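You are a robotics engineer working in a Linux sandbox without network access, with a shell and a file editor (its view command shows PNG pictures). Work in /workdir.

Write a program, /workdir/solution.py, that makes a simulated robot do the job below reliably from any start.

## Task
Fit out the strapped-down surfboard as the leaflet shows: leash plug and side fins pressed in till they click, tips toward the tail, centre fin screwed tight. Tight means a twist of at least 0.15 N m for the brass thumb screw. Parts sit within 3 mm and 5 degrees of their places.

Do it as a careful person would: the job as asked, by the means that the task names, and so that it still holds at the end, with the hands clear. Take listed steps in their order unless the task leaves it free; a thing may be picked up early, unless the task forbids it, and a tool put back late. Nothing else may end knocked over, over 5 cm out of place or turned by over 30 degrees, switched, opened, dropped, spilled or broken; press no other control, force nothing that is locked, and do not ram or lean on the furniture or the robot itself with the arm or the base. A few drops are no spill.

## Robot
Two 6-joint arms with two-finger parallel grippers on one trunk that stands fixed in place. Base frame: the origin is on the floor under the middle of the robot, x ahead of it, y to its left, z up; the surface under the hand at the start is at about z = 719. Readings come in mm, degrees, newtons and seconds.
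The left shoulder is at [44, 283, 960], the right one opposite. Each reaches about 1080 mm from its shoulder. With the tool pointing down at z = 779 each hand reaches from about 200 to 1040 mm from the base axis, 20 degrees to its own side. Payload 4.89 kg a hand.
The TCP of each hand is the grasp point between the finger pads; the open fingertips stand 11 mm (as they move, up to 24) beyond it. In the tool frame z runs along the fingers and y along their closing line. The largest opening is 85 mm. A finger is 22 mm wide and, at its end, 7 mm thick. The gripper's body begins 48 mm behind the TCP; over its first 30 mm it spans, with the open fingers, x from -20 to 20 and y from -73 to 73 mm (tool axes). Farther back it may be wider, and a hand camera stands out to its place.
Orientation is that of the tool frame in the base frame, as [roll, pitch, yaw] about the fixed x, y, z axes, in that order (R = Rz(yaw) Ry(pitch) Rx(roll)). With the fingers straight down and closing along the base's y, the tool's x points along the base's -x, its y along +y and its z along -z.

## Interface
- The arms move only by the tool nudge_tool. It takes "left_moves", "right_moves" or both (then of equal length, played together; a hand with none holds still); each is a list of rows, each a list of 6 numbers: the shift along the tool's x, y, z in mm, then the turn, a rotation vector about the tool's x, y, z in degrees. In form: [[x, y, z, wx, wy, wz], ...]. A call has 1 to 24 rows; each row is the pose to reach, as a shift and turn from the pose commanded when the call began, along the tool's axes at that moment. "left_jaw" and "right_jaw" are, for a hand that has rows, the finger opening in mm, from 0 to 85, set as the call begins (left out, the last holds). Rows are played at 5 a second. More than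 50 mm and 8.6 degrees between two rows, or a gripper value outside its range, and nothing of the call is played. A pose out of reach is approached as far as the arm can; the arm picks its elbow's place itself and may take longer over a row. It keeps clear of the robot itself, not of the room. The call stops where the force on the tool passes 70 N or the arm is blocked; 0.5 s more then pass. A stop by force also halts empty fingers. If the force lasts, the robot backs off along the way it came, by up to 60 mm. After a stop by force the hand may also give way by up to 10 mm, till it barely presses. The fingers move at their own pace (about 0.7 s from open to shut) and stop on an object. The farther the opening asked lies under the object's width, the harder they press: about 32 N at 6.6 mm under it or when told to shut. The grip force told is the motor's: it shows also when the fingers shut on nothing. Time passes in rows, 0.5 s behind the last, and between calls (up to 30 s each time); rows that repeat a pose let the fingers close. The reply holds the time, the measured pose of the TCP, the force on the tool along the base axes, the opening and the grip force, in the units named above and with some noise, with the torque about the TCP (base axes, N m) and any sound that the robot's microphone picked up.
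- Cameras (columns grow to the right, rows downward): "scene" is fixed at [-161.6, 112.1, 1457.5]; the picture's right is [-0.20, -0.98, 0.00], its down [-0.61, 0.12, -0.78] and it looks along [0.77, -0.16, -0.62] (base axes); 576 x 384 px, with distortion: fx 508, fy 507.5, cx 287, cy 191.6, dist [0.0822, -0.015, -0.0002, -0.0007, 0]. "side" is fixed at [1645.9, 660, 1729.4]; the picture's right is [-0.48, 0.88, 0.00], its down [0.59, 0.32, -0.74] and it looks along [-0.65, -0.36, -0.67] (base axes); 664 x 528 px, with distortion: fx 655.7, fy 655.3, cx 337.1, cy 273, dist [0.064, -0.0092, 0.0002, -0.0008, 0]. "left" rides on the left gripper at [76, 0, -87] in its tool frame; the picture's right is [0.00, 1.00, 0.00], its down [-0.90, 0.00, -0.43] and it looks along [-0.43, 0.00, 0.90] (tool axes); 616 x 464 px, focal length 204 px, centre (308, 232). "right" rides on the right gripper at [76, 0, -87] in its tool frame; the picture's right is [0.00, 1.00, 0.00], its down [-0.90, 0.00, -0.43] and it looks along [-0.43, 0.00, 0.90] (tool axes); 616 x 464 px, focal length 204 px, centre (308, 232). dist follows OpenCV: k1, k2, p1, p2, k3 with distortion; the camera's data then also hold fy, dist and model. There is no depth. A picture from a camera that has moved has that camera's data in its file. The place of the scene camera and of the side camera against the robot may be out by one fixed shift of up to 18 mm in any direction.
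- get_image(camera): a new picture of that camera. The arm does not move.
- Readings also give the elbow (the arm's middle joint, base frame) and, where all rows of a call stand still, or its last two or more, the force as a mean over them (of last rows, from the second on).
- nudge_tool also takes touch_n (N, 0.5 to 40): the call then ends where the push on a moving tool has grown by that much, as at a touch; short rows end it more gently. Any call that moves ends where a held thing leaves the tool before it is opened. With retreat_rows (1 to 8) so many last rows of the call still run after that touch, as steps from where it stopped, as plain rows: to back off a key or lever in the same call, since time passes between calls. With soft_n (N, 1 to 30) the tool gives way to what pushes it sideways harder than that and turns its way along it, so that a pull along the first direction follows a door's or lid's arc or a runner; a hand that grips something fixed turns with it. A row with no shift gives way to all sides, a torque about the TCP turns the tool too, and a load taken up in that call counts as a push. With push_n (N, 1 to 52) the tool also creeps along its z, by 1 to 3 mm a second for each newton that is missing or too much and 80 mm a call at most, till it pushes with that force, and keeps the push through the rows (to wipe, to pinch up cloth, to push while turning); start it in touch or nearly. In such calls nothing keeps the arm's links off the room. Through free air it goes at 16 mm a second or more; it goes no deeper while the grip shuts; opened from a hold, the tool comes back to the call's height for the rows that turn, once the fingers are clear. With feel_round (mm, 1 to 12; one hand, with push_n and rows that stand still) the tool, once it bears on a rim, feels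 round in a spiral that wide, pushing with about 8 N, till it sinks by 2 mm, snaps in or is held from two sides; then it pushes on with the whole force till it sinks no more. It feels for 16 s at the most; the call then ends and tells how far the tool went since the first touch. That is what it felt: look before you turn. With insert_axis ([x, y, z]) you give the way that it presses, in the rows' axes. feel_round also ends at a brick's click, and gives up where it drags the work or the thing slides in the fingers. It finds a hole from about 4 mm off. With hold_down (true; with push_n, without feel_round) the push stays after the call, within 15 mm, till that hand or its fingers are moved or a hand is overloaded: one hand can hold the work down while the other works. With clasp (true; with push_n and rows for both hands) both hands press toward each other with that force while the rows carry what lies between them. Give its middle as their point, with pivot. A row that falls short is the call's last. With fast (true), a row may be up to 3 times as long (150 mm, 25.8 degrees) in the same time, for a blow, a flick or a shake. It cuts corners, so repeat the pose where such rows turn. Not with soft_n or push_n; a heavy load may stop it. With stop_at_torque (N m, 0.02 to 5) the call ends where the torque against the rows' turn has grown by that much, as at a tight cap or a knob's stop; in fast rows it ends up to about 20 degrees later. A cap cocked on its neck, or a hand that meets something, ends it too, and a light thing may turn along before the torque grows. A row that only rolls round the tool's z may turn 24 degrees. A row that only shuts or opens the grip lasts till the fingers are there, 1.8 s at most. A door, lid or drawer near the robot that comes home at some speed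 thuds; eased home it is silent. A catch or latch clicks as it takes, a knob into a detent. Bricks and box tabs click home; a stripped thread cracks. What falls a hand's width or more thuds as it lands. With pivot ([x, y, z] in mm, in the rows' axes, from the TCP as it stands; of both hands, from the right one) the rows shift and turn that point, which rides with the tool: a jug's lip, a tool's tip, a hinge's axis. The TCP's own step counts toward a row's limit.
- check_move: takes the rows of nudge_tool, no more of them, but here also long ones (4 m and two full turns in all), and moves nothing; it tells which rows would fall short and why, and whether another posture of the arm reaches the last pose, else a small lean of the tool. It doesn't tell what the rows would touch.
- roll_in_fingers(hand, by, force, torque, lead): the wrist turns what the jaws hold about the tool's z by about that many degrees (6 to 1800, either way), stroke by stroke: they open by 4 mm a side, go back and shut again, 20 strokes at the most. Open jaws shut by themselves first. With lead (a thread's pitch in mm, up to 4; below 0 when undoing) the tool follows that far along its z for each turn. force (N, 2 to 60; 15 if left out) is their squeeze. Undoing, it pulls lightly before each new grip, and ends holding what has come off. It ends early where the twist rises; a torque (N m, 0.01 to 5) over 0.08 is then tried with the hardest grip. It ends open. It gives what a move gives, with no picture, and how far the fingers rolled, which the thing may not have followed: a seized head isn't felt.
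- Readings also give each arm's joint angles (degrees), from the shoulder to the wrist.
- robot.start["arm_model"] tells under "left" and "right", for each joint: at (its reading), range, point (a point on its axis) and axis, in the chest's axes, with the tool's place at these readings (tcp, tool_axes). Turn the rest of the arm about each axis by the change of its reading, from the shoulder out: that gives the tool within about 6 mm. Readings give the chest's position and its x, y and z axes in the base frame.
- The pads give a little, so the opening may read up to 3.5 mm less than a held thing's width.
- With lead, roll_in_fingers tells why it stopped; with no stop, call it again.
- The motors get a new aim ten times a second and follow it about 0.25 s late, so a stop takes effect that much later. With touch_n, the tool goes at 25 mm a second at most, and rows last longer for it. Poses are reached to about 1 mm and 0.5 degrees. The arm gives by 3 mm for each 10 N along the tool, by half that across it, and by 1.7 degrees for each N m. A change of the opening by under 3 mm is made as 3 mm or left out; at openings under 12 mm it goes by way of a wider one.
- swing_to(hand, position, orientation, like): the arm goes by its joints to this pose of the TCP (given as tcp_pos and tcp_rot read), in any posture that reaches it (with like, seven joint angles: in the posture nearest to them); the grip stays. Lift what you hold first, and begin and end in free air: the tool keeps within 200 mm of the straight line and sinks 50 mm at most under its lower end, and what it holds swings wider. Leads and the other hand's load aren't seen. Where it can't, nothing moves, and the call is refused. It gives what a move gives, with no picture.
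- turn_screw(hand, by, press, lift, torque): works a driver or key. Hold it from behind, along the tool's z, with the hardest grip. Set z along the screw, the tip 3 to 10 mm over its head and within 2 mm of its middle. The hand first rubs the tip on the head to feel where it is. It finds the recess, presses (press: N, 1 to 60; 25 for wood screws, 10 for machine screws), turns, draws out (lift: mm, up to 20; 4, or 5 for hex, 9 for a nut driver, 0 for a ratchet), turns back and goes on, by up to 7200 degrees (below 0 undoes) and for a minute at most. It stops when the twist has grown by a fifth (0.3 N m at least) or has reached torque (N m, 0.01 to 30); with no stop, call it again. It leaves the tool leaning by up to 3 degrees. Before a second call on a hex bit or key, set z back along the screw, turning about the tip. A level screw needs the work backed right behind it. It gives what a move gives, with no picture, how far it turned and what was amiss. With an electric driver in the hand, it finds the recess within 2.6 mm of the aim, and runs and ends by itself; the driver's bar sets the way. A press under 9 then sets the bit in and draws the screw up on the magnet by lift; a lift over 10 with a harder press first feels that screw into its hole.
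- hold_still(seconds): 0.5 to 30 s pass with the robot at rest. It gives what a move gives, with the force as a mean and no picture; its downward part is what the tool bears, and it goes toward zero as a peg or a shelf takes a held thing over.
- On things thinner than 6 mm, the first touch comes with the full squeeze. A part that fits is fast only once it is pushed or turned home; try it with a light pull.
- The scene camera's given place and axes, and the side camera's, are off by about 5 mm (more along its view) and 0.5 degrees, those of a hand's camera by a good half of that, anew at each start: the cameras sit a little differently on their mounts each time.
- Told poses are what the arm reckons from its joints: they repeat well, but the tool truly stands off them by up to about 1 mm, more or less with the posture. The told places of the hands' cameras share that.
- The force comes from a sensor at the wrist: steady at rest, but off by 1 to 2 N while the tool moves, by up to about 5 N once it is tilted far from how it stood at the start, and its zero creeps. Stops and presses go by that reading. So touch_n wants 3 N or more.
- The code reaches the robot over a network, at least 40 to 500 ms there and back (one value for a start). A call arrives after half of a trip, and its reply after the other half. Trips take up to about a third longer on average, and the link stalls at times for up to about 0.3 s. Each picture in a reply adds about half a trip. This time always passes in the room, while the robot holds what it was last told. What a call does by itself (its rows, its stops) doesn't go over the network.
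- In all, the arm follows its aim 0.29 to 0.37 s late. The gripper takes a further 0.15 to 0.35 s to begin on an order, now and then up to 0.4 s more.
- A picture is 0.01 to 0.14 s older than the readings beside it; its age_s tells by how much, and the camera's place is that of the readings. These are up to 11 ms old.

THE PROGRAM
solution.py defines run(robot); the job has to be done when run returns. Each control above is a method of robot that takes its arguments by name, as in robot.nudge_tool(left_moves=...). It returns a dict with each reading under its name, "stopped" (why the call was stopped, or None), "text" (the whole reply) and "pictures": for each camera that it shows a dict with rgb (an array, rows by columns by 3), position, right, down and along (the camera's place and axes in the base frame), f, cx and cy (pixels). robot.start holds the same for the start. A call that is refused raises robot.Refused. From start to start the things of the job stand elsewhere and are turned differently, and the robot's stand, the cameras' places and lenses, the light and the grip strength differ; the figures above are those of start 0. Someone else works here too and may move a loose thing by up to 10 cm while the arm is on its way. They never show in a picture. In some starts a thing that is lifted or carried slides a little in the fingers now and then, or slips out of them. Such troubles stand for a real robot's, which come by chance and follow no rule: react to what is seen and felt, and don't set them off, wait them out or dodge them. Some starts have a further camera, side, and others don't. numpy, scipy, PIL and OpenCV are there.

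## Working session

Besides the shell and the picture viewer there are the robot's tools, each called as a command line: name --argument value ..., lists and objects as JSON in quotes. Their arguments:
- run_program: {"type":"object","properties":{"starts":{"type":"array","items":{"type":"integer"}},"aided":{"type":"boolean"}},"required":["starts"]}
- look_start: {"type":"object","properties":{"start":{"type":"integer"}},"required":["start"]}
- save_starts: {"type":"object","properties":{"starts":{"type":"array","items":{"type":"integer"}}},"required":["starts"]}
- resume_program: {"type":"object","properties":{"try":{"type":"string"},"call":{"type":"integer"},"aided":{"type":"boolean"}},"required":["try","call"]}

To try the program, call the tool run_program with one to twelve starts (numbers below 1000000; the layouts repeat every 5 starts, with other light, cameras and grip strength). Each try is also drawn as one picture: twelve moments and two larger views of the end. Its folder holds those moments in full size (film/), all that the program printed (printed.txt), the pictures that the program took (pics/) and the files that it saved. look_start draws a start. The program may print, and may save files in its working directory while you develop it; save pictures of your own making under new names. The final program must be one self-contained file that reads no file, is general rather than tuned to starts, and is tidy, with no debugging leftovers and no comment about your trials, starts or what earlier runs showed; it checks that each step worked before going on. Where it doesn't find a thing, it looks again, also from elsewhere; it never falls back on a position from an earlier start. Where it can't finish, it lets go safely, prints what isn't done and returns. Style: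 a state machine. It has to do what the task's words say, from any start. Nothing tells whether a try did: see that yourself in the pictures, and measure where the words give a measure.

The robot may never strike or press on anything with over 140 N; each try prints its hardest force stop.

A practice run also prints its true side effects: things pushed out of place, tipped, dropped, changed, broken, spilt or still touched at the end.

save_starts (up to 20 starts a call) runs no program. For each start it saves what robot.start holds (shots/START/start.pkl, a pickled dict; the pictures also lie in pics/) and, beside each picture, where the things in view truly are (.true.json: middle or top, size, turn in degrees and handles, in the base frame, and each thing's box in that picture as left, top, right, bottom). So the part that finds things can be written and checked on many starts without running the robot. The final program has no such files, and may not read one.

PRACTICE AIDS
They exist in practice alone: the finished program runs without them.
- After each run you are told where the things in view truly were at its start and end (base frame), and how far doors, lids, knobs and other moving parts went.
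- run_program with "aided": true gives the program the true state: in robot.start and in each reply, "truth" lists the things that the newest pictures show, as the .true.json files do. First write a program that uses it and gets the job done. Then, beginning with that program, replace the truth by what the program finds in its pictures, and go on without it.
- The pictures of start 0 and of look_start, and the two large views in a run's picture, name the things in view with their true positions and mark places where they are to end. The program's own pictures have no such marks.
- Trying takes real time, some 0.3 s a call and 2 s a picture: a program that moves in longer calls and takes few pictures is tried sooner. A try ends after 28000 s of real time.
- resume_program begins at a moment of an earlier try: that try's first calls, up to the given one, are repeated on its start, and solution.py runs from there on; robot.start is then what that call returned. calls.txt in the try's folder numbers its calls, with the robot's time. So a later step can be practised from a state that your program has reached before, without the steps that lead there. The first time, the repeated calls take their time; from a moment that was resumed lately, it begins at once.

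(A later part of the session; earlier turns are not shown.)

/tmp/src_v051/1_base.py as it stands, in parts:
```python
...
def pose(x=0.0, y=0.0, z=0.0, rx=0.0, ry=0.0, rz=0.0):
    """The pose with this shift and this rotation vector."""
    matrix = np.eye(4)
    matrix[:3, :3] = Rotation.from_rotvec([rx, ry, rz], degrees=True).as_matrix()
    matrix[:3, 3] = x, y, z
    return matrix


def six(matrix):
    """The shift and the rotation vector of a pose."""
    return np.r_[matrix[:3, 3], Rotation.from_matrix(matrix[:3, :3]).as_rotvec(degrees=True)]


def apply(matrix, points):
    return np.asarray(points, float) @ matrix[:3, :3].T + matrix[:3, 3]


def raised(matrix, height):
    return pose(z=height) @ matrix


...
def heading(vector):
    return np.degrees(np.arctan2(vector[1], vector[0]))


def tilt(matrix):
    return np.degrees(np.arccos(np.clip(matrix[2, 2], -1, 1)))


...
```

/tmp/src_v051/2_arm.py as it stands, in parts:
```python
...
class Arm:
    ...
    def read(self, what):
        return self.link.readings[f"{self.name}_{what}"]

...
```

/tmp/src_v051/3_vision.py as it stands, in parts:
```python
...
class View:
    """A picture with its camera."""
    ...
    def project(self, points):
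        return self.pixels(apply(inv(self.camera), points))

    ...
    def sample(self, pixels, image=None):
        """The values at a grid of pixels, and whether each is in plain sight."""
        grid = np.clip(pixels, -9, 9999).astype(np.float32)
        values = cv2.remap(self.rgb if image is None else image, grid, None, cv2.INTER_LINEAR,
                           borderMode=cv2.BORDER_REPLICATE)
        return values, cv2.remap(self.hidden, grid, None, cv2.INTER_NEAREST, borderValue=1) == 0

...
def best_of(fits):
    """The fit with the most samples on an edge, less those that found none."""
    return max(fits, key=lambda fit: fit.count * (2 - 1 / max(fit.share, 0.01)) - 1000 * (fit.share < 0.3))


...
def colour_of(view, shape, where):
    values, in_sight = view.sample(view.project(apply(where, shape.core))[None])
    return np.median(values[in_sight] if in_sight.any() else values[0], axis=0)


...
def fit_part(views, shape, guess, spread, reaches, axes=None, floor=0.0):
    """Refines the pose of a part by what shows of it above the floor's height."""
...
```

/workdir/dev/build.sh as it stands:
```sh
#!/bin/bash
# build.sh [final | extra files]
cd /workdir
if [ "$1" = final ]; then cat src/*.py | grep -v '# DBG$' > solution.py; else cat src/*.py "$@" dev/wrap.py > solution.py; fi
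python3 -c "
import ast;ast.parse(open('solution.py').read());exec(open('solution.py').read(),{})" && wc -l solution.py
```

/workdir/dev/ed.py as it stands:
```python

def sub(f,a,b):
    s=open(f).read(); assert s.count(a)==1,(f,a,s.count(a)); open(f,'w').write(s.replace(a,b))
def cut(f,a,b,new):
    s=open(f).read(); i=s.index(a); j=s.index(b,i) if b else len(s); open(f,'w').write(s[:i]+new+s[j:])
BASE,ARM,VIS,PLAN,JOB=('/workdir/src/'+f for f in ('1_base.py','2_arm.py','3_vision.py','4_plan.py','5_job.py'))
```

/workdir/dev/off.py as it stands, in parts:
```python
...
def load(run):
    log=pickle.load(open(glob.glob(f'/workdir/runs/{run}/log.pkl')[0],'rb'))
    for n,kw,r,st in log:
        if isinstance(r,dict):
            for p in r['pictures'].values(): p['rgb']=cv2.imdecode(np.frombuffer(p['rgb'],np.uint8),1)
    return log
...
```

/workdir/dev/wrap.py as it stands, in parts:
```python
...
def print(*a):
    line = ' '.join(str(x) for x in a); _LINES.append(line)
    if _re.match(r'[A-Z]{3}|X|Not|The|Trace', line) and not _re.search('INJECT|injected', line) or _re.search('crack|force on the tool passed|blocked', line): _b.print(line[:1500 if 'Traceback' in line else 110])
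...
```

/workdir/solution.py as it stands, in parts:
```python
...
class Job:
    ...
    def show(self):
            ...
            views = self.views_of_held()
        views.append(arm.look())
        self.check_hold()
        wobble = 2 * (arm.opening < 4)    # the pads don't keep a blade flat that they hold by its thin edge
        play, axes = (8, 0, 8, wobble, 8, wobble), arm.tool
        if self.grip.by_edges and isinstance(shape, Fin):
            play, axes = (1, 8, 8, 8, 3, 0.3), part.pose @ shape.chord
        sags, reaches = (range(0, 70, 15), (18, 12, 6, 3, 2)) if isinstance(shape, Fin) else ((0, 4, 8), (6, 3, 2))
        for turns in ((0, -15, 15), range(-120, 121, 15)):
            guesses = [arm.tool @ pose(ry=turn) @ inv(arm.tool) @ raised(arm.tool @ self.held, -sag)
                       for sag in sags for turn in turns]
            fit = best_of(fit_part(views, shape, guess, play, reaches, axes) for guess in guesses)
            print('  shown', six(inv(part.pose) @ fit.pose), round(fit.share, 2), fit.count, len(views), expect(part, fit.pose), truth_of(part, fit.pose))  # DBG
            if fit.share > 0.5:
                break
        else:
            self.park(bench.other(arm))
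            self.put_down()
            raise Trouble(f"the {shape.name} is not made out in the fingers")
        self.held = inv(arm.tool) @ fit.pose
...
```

View /tmp/show.png

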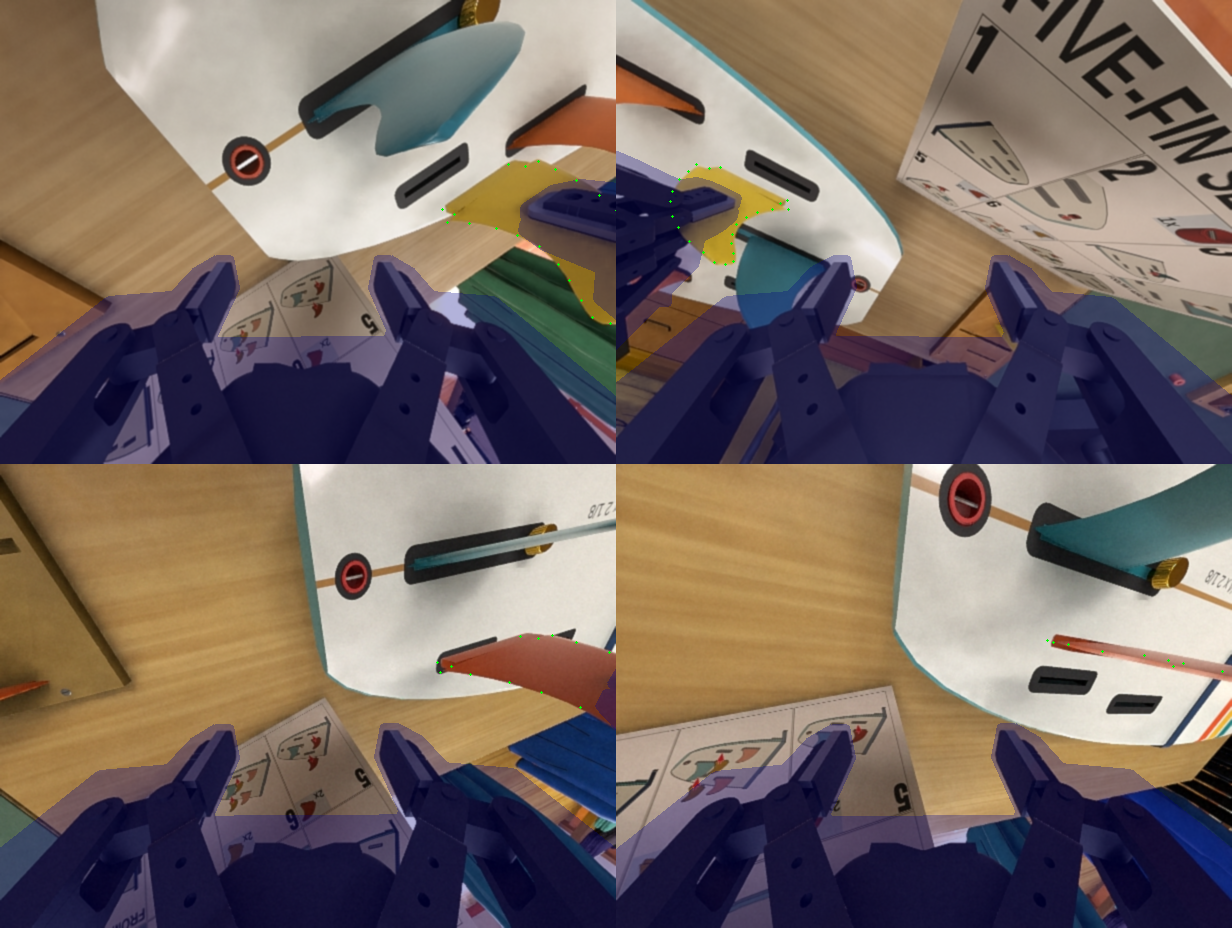

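```bash
cd /workdir && cat > dev/t_show4.py <<'E'
exec(open('/workdir/dev/off.py').read())
cases=pickle.load(open('/tmp/show_cases.pkl','rb'))
for c in cases:
    if not (c['run']=='054_start0' and c['shape']=='YELLOW'): continue
    shape=eval(c['shape']); views=[]
    for d in c['views']:
        v=View.__new__(View); v.__dict__.update(d); views.append(v)
    tool=c['tool']; P=c['pose']
    for v in views[:2]:
        print(v.sample(v.project(apply(P,shape.core))[None]), colour_of(v,shape,P))
    for sag in (0,15,30):
      for turn in (0,-15,15):
        g=tool@pose(ry=turn)@inv(tool)@raised(P,-sag)
        f=fit_part(views,shape,g,(8,0,8,0,8,0),(18,12,6,3,2),tool); print(sag,turn,round(f.share,2),f.count,six(inv(P)@f.pose),[colour_of(v,shape,g) for v in views[:2]])
E
OMP_NUM_THREADS=1 python3 dev/t_show4.py
```

```text
(array([[[168.93, 135.23,  52.48],
        [ 51.09,  44.97,  36.56],
        [ 27.86,  24.41,  21.  ],
        [ 90.31,  69.72,  18.88],
        [136.95, 105.57,  27.32],
        [144.55, 111.8 ,  28.56],
        [114.42,  87.87,  24.81]]], dtype=float32), array([[ True, False, False, False, False, False, False]])) [168.93 135.23  52.48]
(array([[[198.99, 167.36,  60.63],
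        [151.26, 127.53,  57.76],
        [ 44.98,  41.79,  37.47],
        [ 71.57,  59.87,  34.19],
        [175.36, 144.02,  37.91],
        [189.74, 155.34,  40.09],
        [115.26,  94.89,  34.01]]], dtype=float32), array([[ True, False, False, False, False,  True, False]])) [194.37 161.35  50.36]
0 0 0.45 54 [-0.18  0.    0.82 -0.    0.43 -0.  ] [array([168.93, 135.23,  52.48], dtype=float32), array([194.37, 161.35,  50.36], dtype=float32)]
0 -15 0.43 52 [-0.18  0.    0.81 -0.    0.4  -0.  ] [array([171.83, 138.29,  52.5 ], dtype=float32), array([199.82, 166.74,  61.26], dtype=float32)]
0 15 0.28 35 [-1.74 -0.01 -0.81 -0.01  3.49 -0.01] [array([140.14, 108.22,  48.75], dtype=float32), array([184.95, 173.16, 162.53], dtype=float32)]
15 0 0.44 53 [-0.19  0.03  0.81 -0.    0.42 -0.  ] [array([163.  , 129.08,  47.55], dtype=float32), array([184.96, 160.62,  57.58], dtype=float32)]
15 -15 0.45 55 [-0.22  0.03  0.79 -0.    0.39 -0.  ] [array([165.95, 135.75,  49.51], dtype=float32), array([195.84, 162.57,  50.81], dtype=float32)]
15 15 0.37 46 [-0.21  0.03  0.64 -0.    1.96 -0.  ] [array([148.86, 117.24,  45.65], dtype=float32), array([183.4 , 150.91,  82.9 ], dtype=float32)]
30 0 0.19 25 [ -1.45   0.   -25.09   0.    -1.88   0.  ] [array([166.83, 133.27,  49.2 ], dtype=float32), array([198.72, 168.04,  62.19], dtype=float32)]
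30 -15 0.12 17 [ 24.79   0.04 -44.29   0.07 -27.     0.05] [array([166.58, 133.28,  47.76], dtype=float32), array([198.32, 165.04,  53.7 ], dtype=float32)]
30 15 0.39 47 [-0.06  0.05  0.74 -0.    1.93 -0.  ] [array([169.18, 135.73,  52.7 ], dtype=float32), array([198.46, 165.95,  60.18], dtype=float32)]
```

```bash
cd /workdir && cat > dev/t_show3.py <<'E'
exec(open('/workdir/dev/off.py').read())
cases=pickle.load(open('/tmp/show_cases.pkl','rb'))
def desc(s,fit,c):
    h=s.hull; E=apply(fit.pose,(h.max(0)+h.min(0))/2)
    t='sh %.2f n %3d y%.1f t%.1f'%(fit.share,fit.count,heading(fit.pose[:3,0]),tilt(fit.pose))
    return t+(' d%s'%(E-c['T']['centre']).round(0).astype(int) if c['T'] else '')
for c in cases:
    if c['edges'] or len(c['views'])<2 or c['run']=='053_start136' and c['n']>230: continue
    shape=eval(c['shape']); views=[]
    for d in c['views']:
        v=View.__new__(View); v.__dict__.update(d); views.append(v)
    tool=c['tool']; P=c['pose']
    guesses=[tool@pose(ry=turn)@inv(tool)@raised(P,-sag) for sag in range(0,70,15) for turn in (0,-15,15)]
    w=2*(c['opening']<4)
    a=best_of(fit_part(views,shape,g,(8,0,8,w,8,w),(18,12,6,3,2),tool) for g in guesses)
    b=best_of(fit_part(views,shape,g,(8,0.5,8,w,8,w),(18,12,6,3,2),tool) for g in guesses)
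    print(c['run'][:3],c['n'],c['opening'],('y%d t%d'%(c['T']['yaw'],c['T']['tilt'])) if c['T'] else '',desc(shape,a,c),' | ',desc(shape,b,c), 'dy %.1f'%six(inv(tool)@b.pose@inv(P)@tool)[1])
E
OMP_NUM_THREADS=1 python3 dev/t_show3.py
```

```text
038 693 4.8 y-130 t15 sh 0.49 n  63 y-129.1 t13.8 d[-2 -1 -1]  |  sh 0.50 n  63 y-129.1 t13.5 d[-2 -3  0] dy 1.0
038 753 4.8 y-130 t15 sh 0.50 n  61 y-129.1 t13.5 d[-2  0 -2]  |  sh 0.54 n  69 y-129.1 t13.2 d[-2 -3 -1] dy 1.1
038 905 4.8 y-99 t1 sh 0.84 n  85 y-99.0 t0.3 d[ 0 -2  1]  |  sh 0.83 n  84 y-99.0 t0.2 d[ 1 -2  0] dy 0.4
038 919 4.8 y-100 t1 sh 0.79 n  78 y-99.1 t0.2 d[ 0 -2  1]  |  sh 0.80 n  79 y-99.1 t0.1 d[ 1 -2  0] dy 0.8
038 933 4.8 y-99 t1 sh 0.84 n  83 y-99.1 t0.1 d[ 0 -2  1]  |  sh 0.83 n  82 y-99.1 t0.1 d[ 0 -2  0] dy 0.2
041 85 6.1 y-99 t2 sh 0.74 n 103 y-98.5 t2.5 d[0 3 0]  |  sh 0.72 n 100 y-98.5 t2.5 d[0 2 0] dy 0.6
041 85 6.1 y-99 t3 sh 0.88 n 122 y-98.7 t3.3 d[0 1 0]  |  sh 0.90 n 125 y-98.7 t3.3 d[1 1 0] dy 0.4
041 230 3.9 y-104 t3 sh 0.91 n 101 y-104.5 t3.4 d[0 1 1]  |  sh 0.91 n 101 y-104.4 t3.4 d[0 1 1] dy 0.3
041 90 5.5 y-121 t1 sh 0.83 n 163 y-120.6 t0.5 d[0 0 0]  |  sh 0.83 n 162 y-120.6 t0.5 d[0 0 0] dy -0.1
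041 87 3.6 y-129 t4 sh 0.89 n 122 y-128.7 t4.8 d[1 0 1]  |  sh 0.89 n 122 y-128.7 t4.8 d[1 0 1] dy 0.7
041 300 4.1 y-129 t0 sh 0.79 n 109 y-128.7 t0.8 d[-1  0  0]  |  sh 0.82 n 112 y-128.7 t0.9 d[-1  0  0] dy -0.2
042 154 4.7 y59 t98 sh 0.16 n  18 y-122.1 t3.8 d[49 78 30]  |  sh 0.39 n  70 y-122.1 t0.1 d[ 52  89 -11] dy -3.1
042 164 4.7 y59 t97 sh 0.22 n  29 y-122.1 t1.1 d[50 80 25]  |  sh 0.39 n  85 y-122.1 t0.5 d[ 43  72 -25] dy -1.7
042 176 4.7 y59 t97 sh 0.20 n  28 y-122.1 t0.7 d[41 66 28]  |  sh 0.35 n  71 y-122.1 t0.0 d[ 48  85 -20] dy -3.4
044 255 5.8 y-99 t3 sh 0.86 n 118 y-99.1 t2.5 d[ 0 -1  1]  |  sh 0.90 n 123 y-99.1 t2.5 d[ 1 -1  1] dy 1.0
046 88 6.1 y-129 t3 sh 0.85 n 105 y-128.7 t3.1 d[0 2 0]  |  sh 0.84 n 104 y-128.7 t3.1 d[0 1 0] dy 0.1
046 494 4.8 y-129 t0 sh 0.84 n 118 y-128.5 t0.1 d[0 0 0]  |  sh 0.84 n 119 y-128.5 t0.1 d[0 0 1] dy -0.0
047 85 5.2  sh 0.93 n 142 y-98.9 t3.3  |  sh 0.93 n 142 y-98.9 t3.3 dy 0.4
047 466 4.3  sh 0.91 n 105 y-98.9 t1.0  |  sh 0.92 n 107 y-98.9 t1.0 dy 0.4
047 436 5.0  sh 0.93 n 100 y-104.1 t1.0  |  sh 0.93 n 100 y-104.1 t1.0 dy -0.0
048 235 2.3  sh 0.92 n  66 y-103.3 t0.5  |  sh 0.92 n  66 y-103.2 t0.6 dy 0.2
048 329 2.0  sh 0.91 n  97 y-100.1 t1.2  |  sh 0.93 n  99 y-100.1 t1.1 dy 0.3
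052 271 4.8 y-123 t3 sh 0.87 n 111 y-121.9 t2.1 d[-1  0  0]  |  sh 0.95 n 120 y-121.9 t2.1 d[-1  0  1] dy -0.4
053 196 3.1 y-122 t9 sh 0.95 n  83 y-122.3 t8.6 d[ 1 -1  1]  |  sh 0.95 n  83 y-122.3 t8.6 d[ 1 -1  1] dy 4.4
053 210 3.1 y-119 t8 sh 0.90 n  79 y-119.4 t6.9 d[3 0 1]  |  sh 0.90 n  79 y-119.4 t6.9 d[3 0 1] dy 1.6
053 224 3.1 y-118 t7 sh 0.90 n  79 y-118.7 t5.4 d[4 1 1]  |  sh 0.90 n  78 y-118.5 t5.6 d[2 0 2] dy 1.3
054 180 4.5 y-129 t0 sh 0.74 n 109 y-128.5 t1.6 d[-1  0  1]  |  sh 0.91 n 137 y-128.5 t0.6 d[-2  1  0] dy -1.0
054 240 5.2 y-129 t1 sh 0.45 n  55 y-128.5 t0.4 d[-1  0  0]  |  sh 0.81 n  99 y-128.5 t0.8 d[-3  0  0] dy -1.5
054 136 4.4 y-122 t0 sh 0.83 n  50 y-121.8 t0.5 d[-1  1  0]  |  sh 0.89 n  55 y-121.8 t0.4 d[ 1  2 -2] dy 0.8
054 199 5.1 y-122 t1 sh 0.78 n  76 y-121.8 t0.9 d[-1  0  0]  |  sh 0.81 n  79 y-121.8 t0.8 d[-1  0  0] dy 0.0
054 135 4.4 y-122 t0 sh 0.88 n  50 y-121.9 t0.4 d[1 1 0]  |  sh 0.92 n  57 y-121.9 t0.5 d[ 3  2 -1] dy 0.8
054 437 4.4 y-122 t0 sh 0.80 n 102 y-121.9 t1.2 d[0 0 0]  |  sh 0.82 n 105 y-121.9 t1.2 d[0 0 1] dy -0.3
054 88 6.0 y-99 t3 sh 0.85 n 116 y-99.0 t2.7 d[ 0 -1  0]  |  sh 0.89 n 121 y-99.0 t2.6 d[1 0 0] dy 1.2
054 315 4.8 y-99 t0 sh 0.91 n  96 y-99.0 t0.3 d[0 0 0]  |  sh 0.90 n  95 y-99.0 t0.3 d[0 0 0] dy 0.6
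054 441 4.4 y-100 t1 sh 0.83 n  77 y-99.0 t0.3 d[ 1 -1 -1]  |  sh 0.85 n  78 y-99.0 t0.2 d[ 0 -1  0] dy -0.7
```

```bash
cd /workdir && cat > /tmp/e.py <<'E'
exec(open('/workdir/dev/ed.py').read())
sub(JOB,"for turns in ((0, -15, 15), range(-120, 121, 15)):","for turns, leeway in (((0, -15, 15), 0), (range(-120, 121, 15), 0.5)):")
sub(JOB,"fit_part(views, shape, guess, play, reaches, axes) for guess in guesses","fit_part(views, shape, guess, np.add(play, leeway), reaches, axes) for guess in guesses")
E
python3 /tmp/e.py
cat > dev/t_show4.py <<'E'
exec(open('/workdir/dev/off.py').read())
cases=pickle.load(open('/tmp/show_cases.pkl','rb'))
for c in cases:
    if not (c['run']=='054_start0' and c['shape']=='YELLOW' or c['n'] in (693,154,164,176)): continue
    shape=eval(c['shape']); views=[]
    for d in c['views']:
        v=View.__new__(View); v.__dict__.update(d); views.append(v)
    tool=c['tool']; P=c['pose']
    t=time.time()
    f=best_of(fit_part(views,shape,tool@pose(ry=turn)@inv(tool)@raised(P,-sag),np.add((8,0,8,0,8,0),0.5),(18,12,6,3,2),tool) for sag in range(0,70,15) for turn in range(-120,121,15)); print(c['run'],round(f.share,2),f.count,six(inv(P)@f.pose),time.time()-t)
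E
OMP_NUM_THREADS=1 python3 dev/t_show4.py; dev/build.sh final; awk 'length>120' solution.py; grep -n "DBG\|truth" solution.py; python3 -m pyflakes solution.py 2>/dev/null; cp solution.py /tmp/solution_v055.py; cp -r src /tmp/src_v055
```

```text
038_start0 0.7 89 [ 16.25   1.62   4.71   1.48 -14.06  -0.47] 7.952791213989258
042_start106 0.92 66 [125.08  -0.72  59.65  -0.03 -97.74  -0.46] 7.268974542617798
042_start106 0.96 70 [125.06  -1.11  59.93  -0.09 -97.56  -0.57] 7.53797721862793
042_start106 0.99 73 [125.05  -0.95  59.48  -0.11 -97.44  -0.63] 7.560362100601196
054_start0 0.81 98 [ 0.54 -1.54  1.1  -0.15  0.76  0.02] 7.718327760696411
1954 solution.py
```

run_program --starts '[95,99,144,145,146,147,148,150,151,152,153,156]'

```text
start 95: the program ran to its end; ended at 955 s after 279 calls; force stops 0; side effects: none; picture: runs/055_start95/film.png
truly, at the start (base frame, mm): teal centre fin middle [439.0, -121.0, 798.0], turned -129.0 degrees; orange side fin middle [386.0, -103.0, 787.0], turned -129.0 degrees; orange side fin middle [510.0, -203.0, 787.0], turned -129.0 degrees; yellow side fin middle [346.0, -68.0, 776.0], turned -129.0 degrees; yellow side fin middle [470.0, -168.0, 776.0], turned -129.0 degrees; brass thumb screw middle [415.0, 11.0, 741.0], turned -129.0 degrees; red leash plug middle [465.0, -30.0, 746.0], turned -133.0 degrees; leaflet middle [791.0, -195.0, 852.0], turned -130.0 degrees
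truly, at the end (base frame, mm): teal centre fin middle [787.0, 201.0, 869.0], turned -129.0 degrees; orange side fin middle [786.0, 415.0, 859.0], turned -129.0 degrees; orange side fin middle [997.0, 246.0, 859.0], turned -129.0 degrees; yellow side fin middle [885.0, 147.0, 848.0], turned -129.0 degrees; yellow side fin middle [713.0, 285.0, 848.0], turned -129.0 degrees; brass thumb screw middle [837.0, 262.0, 813.0], turned -113.0 degrees; red leash plug middle [710.0, 106.0, 803.0], turned -130.0 degrees
ENTER: the yellow side fin touches too early
All parts are fitted.

start 99: the program ran to its end; ended at 1471 s after 473 calls; force stops 0; side effects: none; picture: runs/055_start99/film.png
truly, at the start (base frame, mm): teal centre fin middle [462.0, -69.0, 797.0], turned -121.0 degrees; orange side fin middle [406.0, -59.0, 786.0], turned -121.0 degrees; orange side fin middle [543.0, -140.0, 786.0], turned -121.0 degrees; yellow side fin middle [362.0, -30.0, 775.0], turned -121.0 degrees; yellow side fin middle [498.0, -111.0, 775.0], turned -121.0 degrees; brass thumb screw middle [419.0, 59.0, 739.0], turned -121.0 degrees; red leash plug middle [456.0, 25.0, 745.0], turned -123.0 degrees
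truly, at the end (base frame, mm): teal centre fin middle [760.0, 298.0, 868.0], turned -121.0 degrees; orange side fin middle [961.0, 373.0, 858.0], turned -121.0 degrees; orange side fin middle [729.0, 511.0, 858.0], turned -121.0 degrees; yellow side fin middle [864.0, 259.0, 847.0], turned -121.0 degrees; yellow side fin middle [675.0, 371.0, 847.0], turned -121.0 degrees; brass thumb screw middle [801.0, 367.0, 811.0], turned 68.0 degrees; red leash plug middle [698.0, 194.0, 802.0], turned -121.0 degrees; truck hanger middle [249.0, -749.0, 798.0], turned -121.0 degrees; leaflet middle [574.0, -884.0, 851.0], turned -121.0 degrees
CARRY: the part slipped out of the left hand
CARRY: the part slipped out of the left hand
ENTER: the yellow side fin touches too early
CARRY: the part slipped out of the left hand
All parts are fitted.

start 144: the program ran to its end; ended at 793 s after 228 calls; force stops 0; side effects: none; picture: runs/055_start144/film.png
truly, at the start (base frame, mm): teal centre fin middle [462.0, -69.0, 797.0], turned -121.0 degrees; orange side fin middle [406.0, -59.0, 786.0], turned -121.0 degrees; orange side fin middle [543.0, -140.0, 786.0], turned -121.0 degrees; yellow side fin middle [362.0, -30.0, 775.0], turned -121.0 degrees; yellow side fin middle [498.0, -111.0, 775.0], turned -121.0 degrees; brass thumb screw middle [419.0, 59.0, 739.0], turned -121.0 degrees; red leash plug middle [456.0, 25.0, 745.0], turned -123.0 degrees
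truly, at the end (base frame, mm): teal centre fin middle [760.0, 298.0, 868.0], turned -121.0 degrees; orange side fin middle [962.0, 373.0, 858.0], turned -121.0 degrees; orange side fin middle [729.0, 511.0, 858.0], turned -121.0 degrees; yellow side fin middle [865.0, 259.0, 847.0], turned -121.0 degrees; yellow side fin middle [675.0, 371.0, 847.0], turned -121.0 degrees; brass thumb screw middle [801.0, 367.0, 811.0], turned -115.0 degrees; red leash plug middle [698.0, 194.0, 802.0], turned -121.0 degrees; truck hanger middle [249.0, -749.0, 798.0], turned -121.0 degrees; leaflet middle [574.0, -884.0, 851.0], turned -121.0 degrees
All parts are fitted.

start 145: the program ran to its end; ended at 788 s after 235 calls; force stops 0; side effects: none; picture: runs/055_start145/film.png
truly, at the start (base frame, mm): teal centre fin middle [439.0, -121.0, 798.0], turned -129.0 degrees; orange side fin middle [386.0, -103.0, 787.0], turned -129.0 degrees; orange side fin middle [510.0, -203.0, 787.0], turned -129.0 degrees; yellow side fin middle [346.0, -68.0, 776.0], turned -129.0 degrees; yellow side fin middle [470.0, -168.0, 776.0], turned -129.0 degrees; brass thumb screw middle [415.0, 11.0, 741.0], turned -129.0 degrees; red leash plug middle [465.0, -30.0, 746.0], turned -133.0 degrees; leaflet middle [791.0, -195.0, 852.0], turned -130.0 degrees
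truly, at the end (base frame, mm): teal centre fin middle [787.0, 201.0, 869.0], turned -129.0 degrees; orange side fin middle [786.0, 415.0, 859.0], turned -129.0 degrees; orange side fin middle [997.0, 246.0, 859.0], turned -129.0 degrees; yellow side fin middle [885.0, 147.0, 848.0], turned -129.0 degrees; yellow side fin middle [713.0, 285.0, 848.0], turned -129.0 degrees; brass thumb screw middle [837.0, 262.0, 813.0], turned -89.0 degrees; red leash plug middle [710.0, 106.0, 803.0], turned -129.0 degrees
All parts are fitted.

start 146: the program ran to its end; ended at 1169 s after 363 calls; force stops 0; side effects: none; picture: runs/055_start146/film.png
truly, at the start (base frame, mm): teal centre fin middle [485.0, -61.0, 794.0], turned -122.0 degrees; orange side fin middle [429.0, -50.0, 783.0], turned -122.0 degrees; orange side fin middle [564.0, -134.0, 783.0], turned -122.0 degrees; yellow side fin middle [386.0, -20.0, 773.0], turned -122.0 degrees; yellow side fin middle [521.0, -104.0, 773.0], turned -122.0 degrees; brass thumb screw middle [444.0, 67.0, 737.0], turned -122.0 degrees; red leash plug middle [494.0, 32.0, 743.0], turned -117.0 degrees; leaflet middle [876.0, -130.0, 848.0], turned -108.0 degrees
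truly, at the end (base frame, mm): teal centre fin middle [791.0, 300.0, 866.0], turned -122.0 degrees; orange side fin middle [994.0, 370.0, 855.0], turned -122.0 degrees; orange side fin middle [765.0, 513.0, 855.0], turned -122.0 degrees; yellow side fin middle [894.0, 258.0, 845.0], turned -122.0 degrees; yellow side fin middle [708.0, 374.0, 845.0], turned -122.0 degrees; brass thumb screw middle [833.0, 367.0, 809.0], turned -107.0 degrees; red leash plug middle [727.0, 196.0, 800.0], turned -122.0 degrees; truck hanger middle [258.0, -737.0, 795.0], turned -122.0 degrees; leaflet middle [580.0, -878.0, 848.0], turned -122.0 degrees
CARRY: the part slipped out of the left hand
CARRY: the part slipped out of the left hand
All parts are fitted.

start 147: the program ran to its end; ended at 2539 s after 865 calls; force stops 0; side effects: none; picture: runs/055_start147/film.png
truly, at the start (base frame, mm): teal centre fin middle [708.0, -456.0, 804.0], turned -99.0 degrees; orange side fin middle [653.0, -467.0, 793.0], turned -99.0 degrees; orange side fin middle [810.0, -492.0, 793.0], turned -99.0 degrees; yellow side fin middle [600.0, -457.0, 782.0], turned -99.0 degrees; yellow side fin middle [758.0, -482.0, 782.0], turned -99.0 degrees; brass thumb screw middle [621.0, -354.0, 746.0], turned -99.0 degrees; red leash plug middle [678.0, -368.0, 752.0], turned -101.0 degrees
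truly, at the end (base frame, mm): teal centre fin middle [848.0, -4.0, 875.0], turned -99.0 degrees; orange side fin middle [1008.0, 140.0, 865.0], turned -99.0 degrees; orange side fin middle [741.0, 182.0, 865.0], turned -99.0 degrees; yellow side fin middle [960.0, -2.0, 854.0], turned -99.0 degrees; yellow side fin middle [743.0, 32.0, 854.0], turned -99.0 degrees; brass thumb screw middle [861.0, 74.0, 818.0], turned -60.0 degrees; red leash plug middle [830.0, -124.0, 809.0], turned -99.0 degrees
ENTER: the orange side fin touches too early
ENTER: the orange side fin does not go in
ENTER: the orange side fin does not go in
ENTER: the orange side fin touches too early
ENTER: the orange side fin touches too early
CARRY: the part slipped out of the left hand
CARRY: the part slipped out of the left hand
ENTER: the orange side fin touches too early
All parts are fitted.

start 148: the program ran to its end; ended at 851 s after 255 calls; force stops 0; side effects: none; picture: runs/055_start148/film.png
truly, at the start (base frame, mm): teal centre fin middle [665.0, -516.0, 801.0], turned -104.0 degrees; orange side fin middle [608.0, -522.0, 790.0], turned -104.0 degrees; orange side fin middle [763.0, -560.0, 790.0], turned -104.0 degrees; yellow side fin middle [557.0, -507.0, 779.0], turned -104.0 degrees; yellow side fin middle [712.0, -545.0, 779.0], turned -104.0 degrees; brass thumb screw middle [586.0, -406.0, 743.0], turned -104.0 degrees; red leash plug middle [645.0, -427.0, 749.0], turned -110.0 degrees
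truly, at the end (base frame, mm): teal centre fin middle [844.0, -77.0, 872.0], turned -104.0 degrees; orange side fin middle [1015.0, 52.0, 862.0], turned -104.0 degrees; orange side fin middle [753.0, 117.0, 862.0], turned -104.0 degrees; yellow side fin middle [955.0, -85.0, 851.0], turned -104.0 degrees; yellow side fin middle [742.0, -32.0, 851.0], turned -104.0 degrees; brass thumb screw middle [863.0, 0.0, 815.0], turned -95.0 degrees; red leash plug middle [815.0, -196.0, 806.0], turned -104.0 degrees
All parts are fitted.

start 150: the program ran to its end; ended at 745 s after 227 calls; force stops 0; side effects: none; picture: runs/055_start150/film.png
truly, at the start (base frame, mm): teal centre fin middle [439.0, -121.0, 798.0], turned -129.0 degrees; orange side fin middle [386.0, -103.0, 787.0], turned -129.0 degrees; orange side fin middle [510.0, -203.0, 787.0], turned -129.0 degrees; yellow side fin middle [346.0, -68.0, 776.0], turned -129.0 degrees; yellow side fin middle [470.0, -168.0, 776.0], turned -129.0 degrees; brass thumb screw middle [415.0, 11.0, 741.0], turned -129.0 degrees; red leash plug middle [465.0, -30.0, 746.0], turned -133.0 degrees; leaflet middle [791.0, -195.0, 852.0], turned -130.0 degrees
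truly, at the end (base frame, mm): teal centre fin middle [786.0, 200.0, 869.0], turned -129.0 degrees; orange side fin middle [786.0, 415.0, 859.0], turned -129.0 degrees; orange side fin middle [997.0, 246.0, 859.0], turned -129.0 degrees; yellow side fin middle [885.0, 147.0, 848.0], turned -129.0 degrees; yellow side fin middle [713.0, 285.0, 848.0], turned -129.0 degrees; brass thumb screw middle [837.0, 262.0, 813.0], turned -112.0 degrees; red leash plug middle [710.0, 106.0, 803.0], turned -130.0 degrees
All parts are fitted.

start 151: the program ran to its end; ended at 1227 s after 380 calls; force stops 0; side effects: none; picture: runs/055_start151/film.png
truly, at the start (base frame, mm): teal centre fin middle [485.0, -61.0, 794.0], turned -122.0 degrees; orange side fin middle [429.0, -50.0, 783.0], turned -122.0 degrees; orange side fin middle [564.0, -134.0, 783.0], turned -122.0 degrees; yellow side fin middle [386.0, -20.0, 773.0], turned -122.0 degrees; yellow side fin middle [521.0, -104.0, 773.0], turned -122.0 degrees; brass thumb screw middle [444.0, 67.0, 737.0], turned -122.0 degrees; red leash plug middle [494.0, 32.0, 743.0], turned -117.0 degrees; leaflet middle [876.0, -130.0, 848.0], turned -108.0 degrees
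truly, at the end (base frame, mm): teal centre fin middle [791.0, 299.0, 866.0], turned -122.0 degrees; orange side fin middle [994.0, 370.0, 855.0], turned -122.0 degrees; orange side fin middle [765.0, 513.0, 855.0], turned -122.0 degrees; yellow side fin middle [894.0, 258.0, 845.0], turned -122.0 degrees; yellow side fin middle [708.0, 374.0, 845.0], turned -122.0 degrees; brass thumb screw middle [833.0, 367.0, 809.0], turned -85.0 degrees; red leash plug middle [727.0, 196.0, 800.0], turned -122.0 degrees; truck hanger middle [258.0, -737.0, 795.0], turned -122.0 degrees; leaflet middle [580.0, -878.0, 848.0], turned -122.0 degrees
GRASP: the part slipped out of the left hand
CARRY: the part slipped out of the left hand
LOCATE: the leash plug is no longer where it was
ENTER: the orange side fin touches too early
All parts are fitted.

start 152: the program ran to its end; ended at 1426 s after 428 calls; force stops 0; side effects: none; picture: runs/055_start152/film.png
truly, at the start (base frame, mm): teal centre fin middle [708.0, -456.0, 804.0], turned -99.0 degrees; orange side fin middle [653.0, -467.0, 793.0], turned -99.0 degrees; orange side fin middle [810.0, -492.0, 793.0], turned -99.0 degrees; yellow side fin middle [601.0, -457.0, 782.0], turned -99.0 degrees; yellow side fin middle [758.0, -481.0, 782.0], turned -99.0 degrees; brass thumb screw middle [621.0, -354.0, 746.0], turned -99.0 degrees; red leash plug middle [678.0, -368.0, 752.0], turned -101.0 degrees
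truly, at the end (base frame, mm): teal centre fin middle [849.0, -4.0, 875.0], turned -99.0 degrees; orange side fin middle [1007.0, 140.0, 865.0], turned -99.0 degrees; orange side fin middle [741.0, 182.0, 865.0], turned -99.0 degrees; yellow side fin middle [960.0, -2.0, 854.0], turned -99.0 degrees; yellow side fin middle [743.0, 32.0, 854.0], turned -99.0 degrees; brass thumb screw middle [861.0, 75.0, 818.0], turned -68.0 degrees; red leash plug middle [830.0, -124.0, 809.0], turned -100.0 degrees
CARRY: the right arm stopped: stopped in row 5 (right hand): the force on the tool changed by as much as was asked; the commanded pose now lies on the row's line, as far along as the tool got
CARRY: the part slipped out of the right hand
ENTER: the orange side fin touches too early
All parts are fitted.

start 153: the program ran to its end; ended at 1189 s after 387 calls; force stops 0; side effects: none; picture: runs/055_start153/film.png
truly, at the start (base frame, mm): teal centre fin middle [665.0, -516.0, 801.0], turned -104.0 degrees; orange side fin middle [608.0, -522.0, 790.0], turned -104.0 degrees; orange side fin middle [763.0, -560.0, 790.0], turned -104.0 degrees; yellow side fin middle [557.0, -507.0, 779.0], turned -104.0 degrees; yellow side fin middle [712.0, -545.0, 779.0], turned -104.0 degrees; brass thumb screw middle [586.0, -406.0, 743.0], turned -104.0 degrees; red leash plug middle [645.0, -427.0, 749.0], turned -110.0 degrees
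truly, at the end (base frame, mm): teal centre fin middle [843.0, -78.0, 872.0], turned -104.0 degrees; orange side fin middle [1015.0, 52.0, 862.0], turned -104.0 degrees; orange side fin middle [753.0, 117.0, 862.0], turned -104.0 degrees; yellow side fin middle [955.0, -85.0, 851.0], turned -104.0 degrees; yellow side fin middle [742.0, -32.0, 851.0], turned -104.0 degrees; brass thumb screw middle [863.0, 0.0, 815.0], turned 79.0 degrees; red leash plug middle [815.0, -196.0, 806.0], turned -104.0 degrees
CARRY: the part slipped out of the left hand
All parts are fitted.

start 156: the program ran to its end; ended at 719 s after 220 calls; force stops 0; side effects: none; picture: runs/055_start156/film.png
truly, at the start (base frame, mm): teal centre fin middle [485.0, -61.0, 794.0], turned -122.0 degrees; orange side fin middle [429.0, -50.0, 783.0], turned -122.0 degrees; orange side fin middle [564.0, -134.0, 783.0], turned -122.0 degrees; yellow side fin middle [386.0, -20.0, 773.0], turned -122.0 degrees; yellow side fin middle [521.0, -104.0, 773.0], turned -122.0 degrees; brass thumb screw middle [444.0, 67.0, 737.0], turned -122.0 degrees; red leash plug middle [494.0, 32.0, 743.0], turned -117.0 degrees; leaflet middle [876.0, -130.0, 848.0], turned -108.0 degrees
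truly, at the end (base frame, mm): teal centre fin middle [791.0, 300.0, 866.0], turned -122.0 degrees; orange side fin middle [994.0, 370.0, 855.0], turned -122.0 degrees; orange side fin middle [765.0, 513.0, 855.0], turned -122.0 degrees; yellow side fin middle [894.0, 258.0, 845.0], turned -122.0 degrees; yellow side fin middle [708.0, 374.0, 845.0], turned -122.0 degrees; brass thumb screw middle [833.0, 367.0, 809.0], turned -109.0 degrees; red leash plug middle [727.0, 196.0, 800.0], turned -122.0 degrees; truck hanger middle [258.0, -737.0, 795.0], turned -122.0 degrees; leaflet middle [580.0, -878.0, 848.0], turned -122.0 degrees
All parts are fitted.
```

View /workdir/runs/055_start147/film.png

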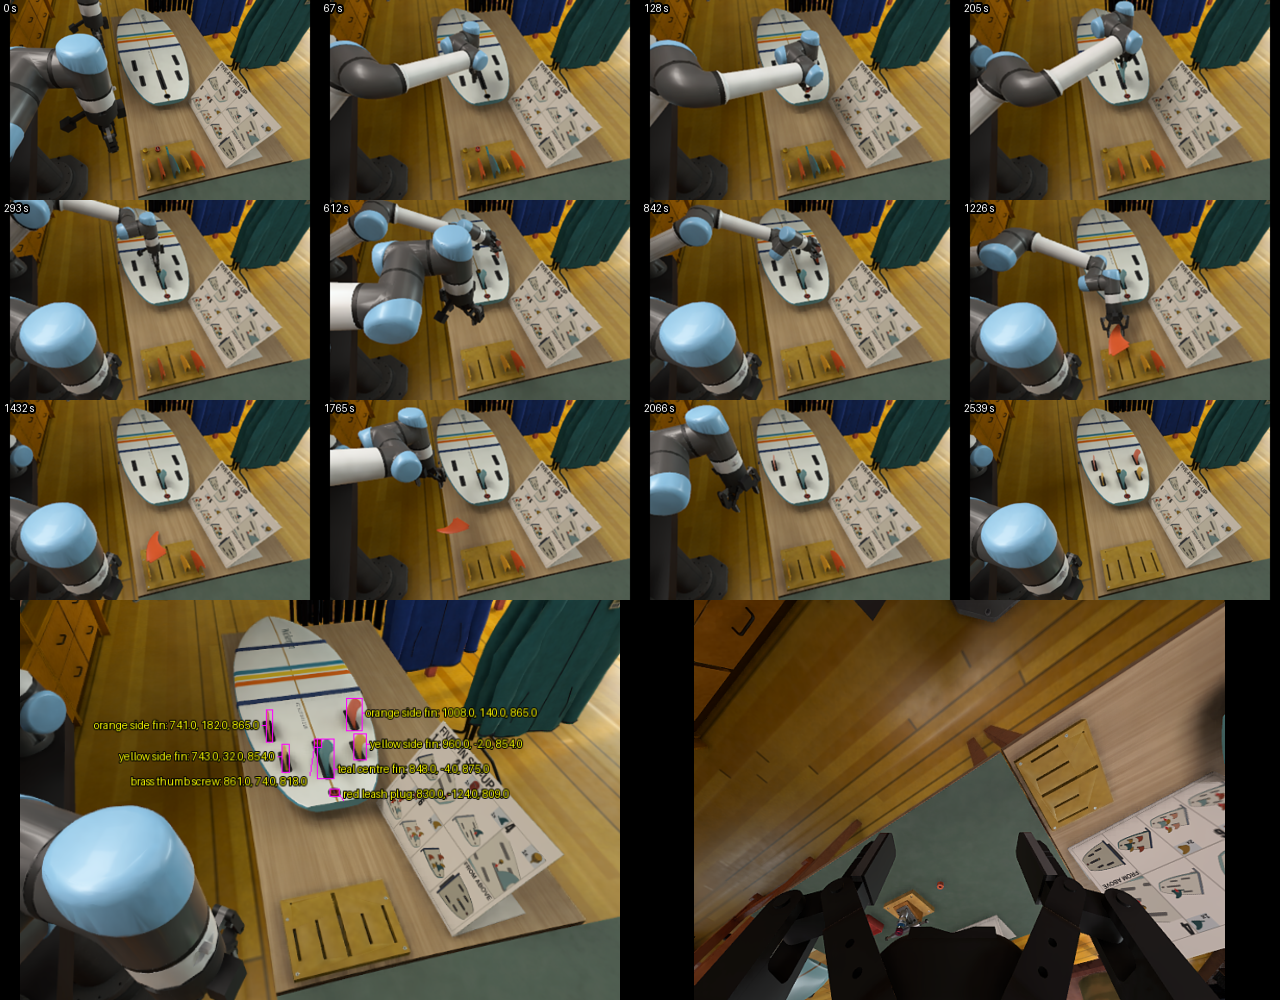

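```bash
cd /workdir && ls runs/055_start147; grep -m2 roll_in runs/055_start147/calls.txt | cut -c1-300; for d in runs/055_*; do echo $d rolls $(grep -c roll_in $d/calls.txt) snaps $(grep -ci "snap\|click" $d/calls.txt) slips $(grep -c "slipped" $d/printed.txt) enter $(grep -c "^ENTER" $d/printed.txt) "$(tail -1 $d/printed.txt)"; done; cmp solution.py /tmp/solution_v055.py && echo same; grep -n "open(\|pickle\|truth\|start [0-9]\|trial" solution.py
```

```text
calls.txt
film
film.png
pics
printed.txt
solution.py
122 350.3 s roll_in_fingers
123 401.5 s roll_in_fingers
runs/055_start144 rolls 4 snaps 0 slips 0 enter 0 All parts are fitted.
runs/055_start145 rolls 4 snaps 0 slips 0 enter 0 All parts are fitted.
runs/055_start146 rolls 3 snaps 0 slips 2 enter 0 All parts are fitted.
runs/055_start147 rolls 4 snaps 0 slips 2 enter 6 All parts are fitted.
runs/055_start148 rolls 4 snaps 0 slips 0 enter 0 All parts are fitted.
runs/055_start150 rolls 3 snaps 0 slips 0 enter 0 All parts are fitted.
runs/055_start151 rolls 3 snaps 0 slips 2 enter 1 All parts are fitted.
runs/055_start152 rolls 4 snaps 0 slips 1 enter 1 All parts are fitted.
runs/055_start153 rolls 4 snaps 0 slips 1 enter 0 All parts are fitted.
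runs/055_start156 rolls 3 snaps 0 slips 0 enter 0 All parts are fitted.
runs/055_start95 rolls 3 snaps 0 slips 0 enter 1 All parts are fitted.
runs/055_start99 rolls 3 snaps 0 slips 3 enter 1 All parts are fitted.
same
```

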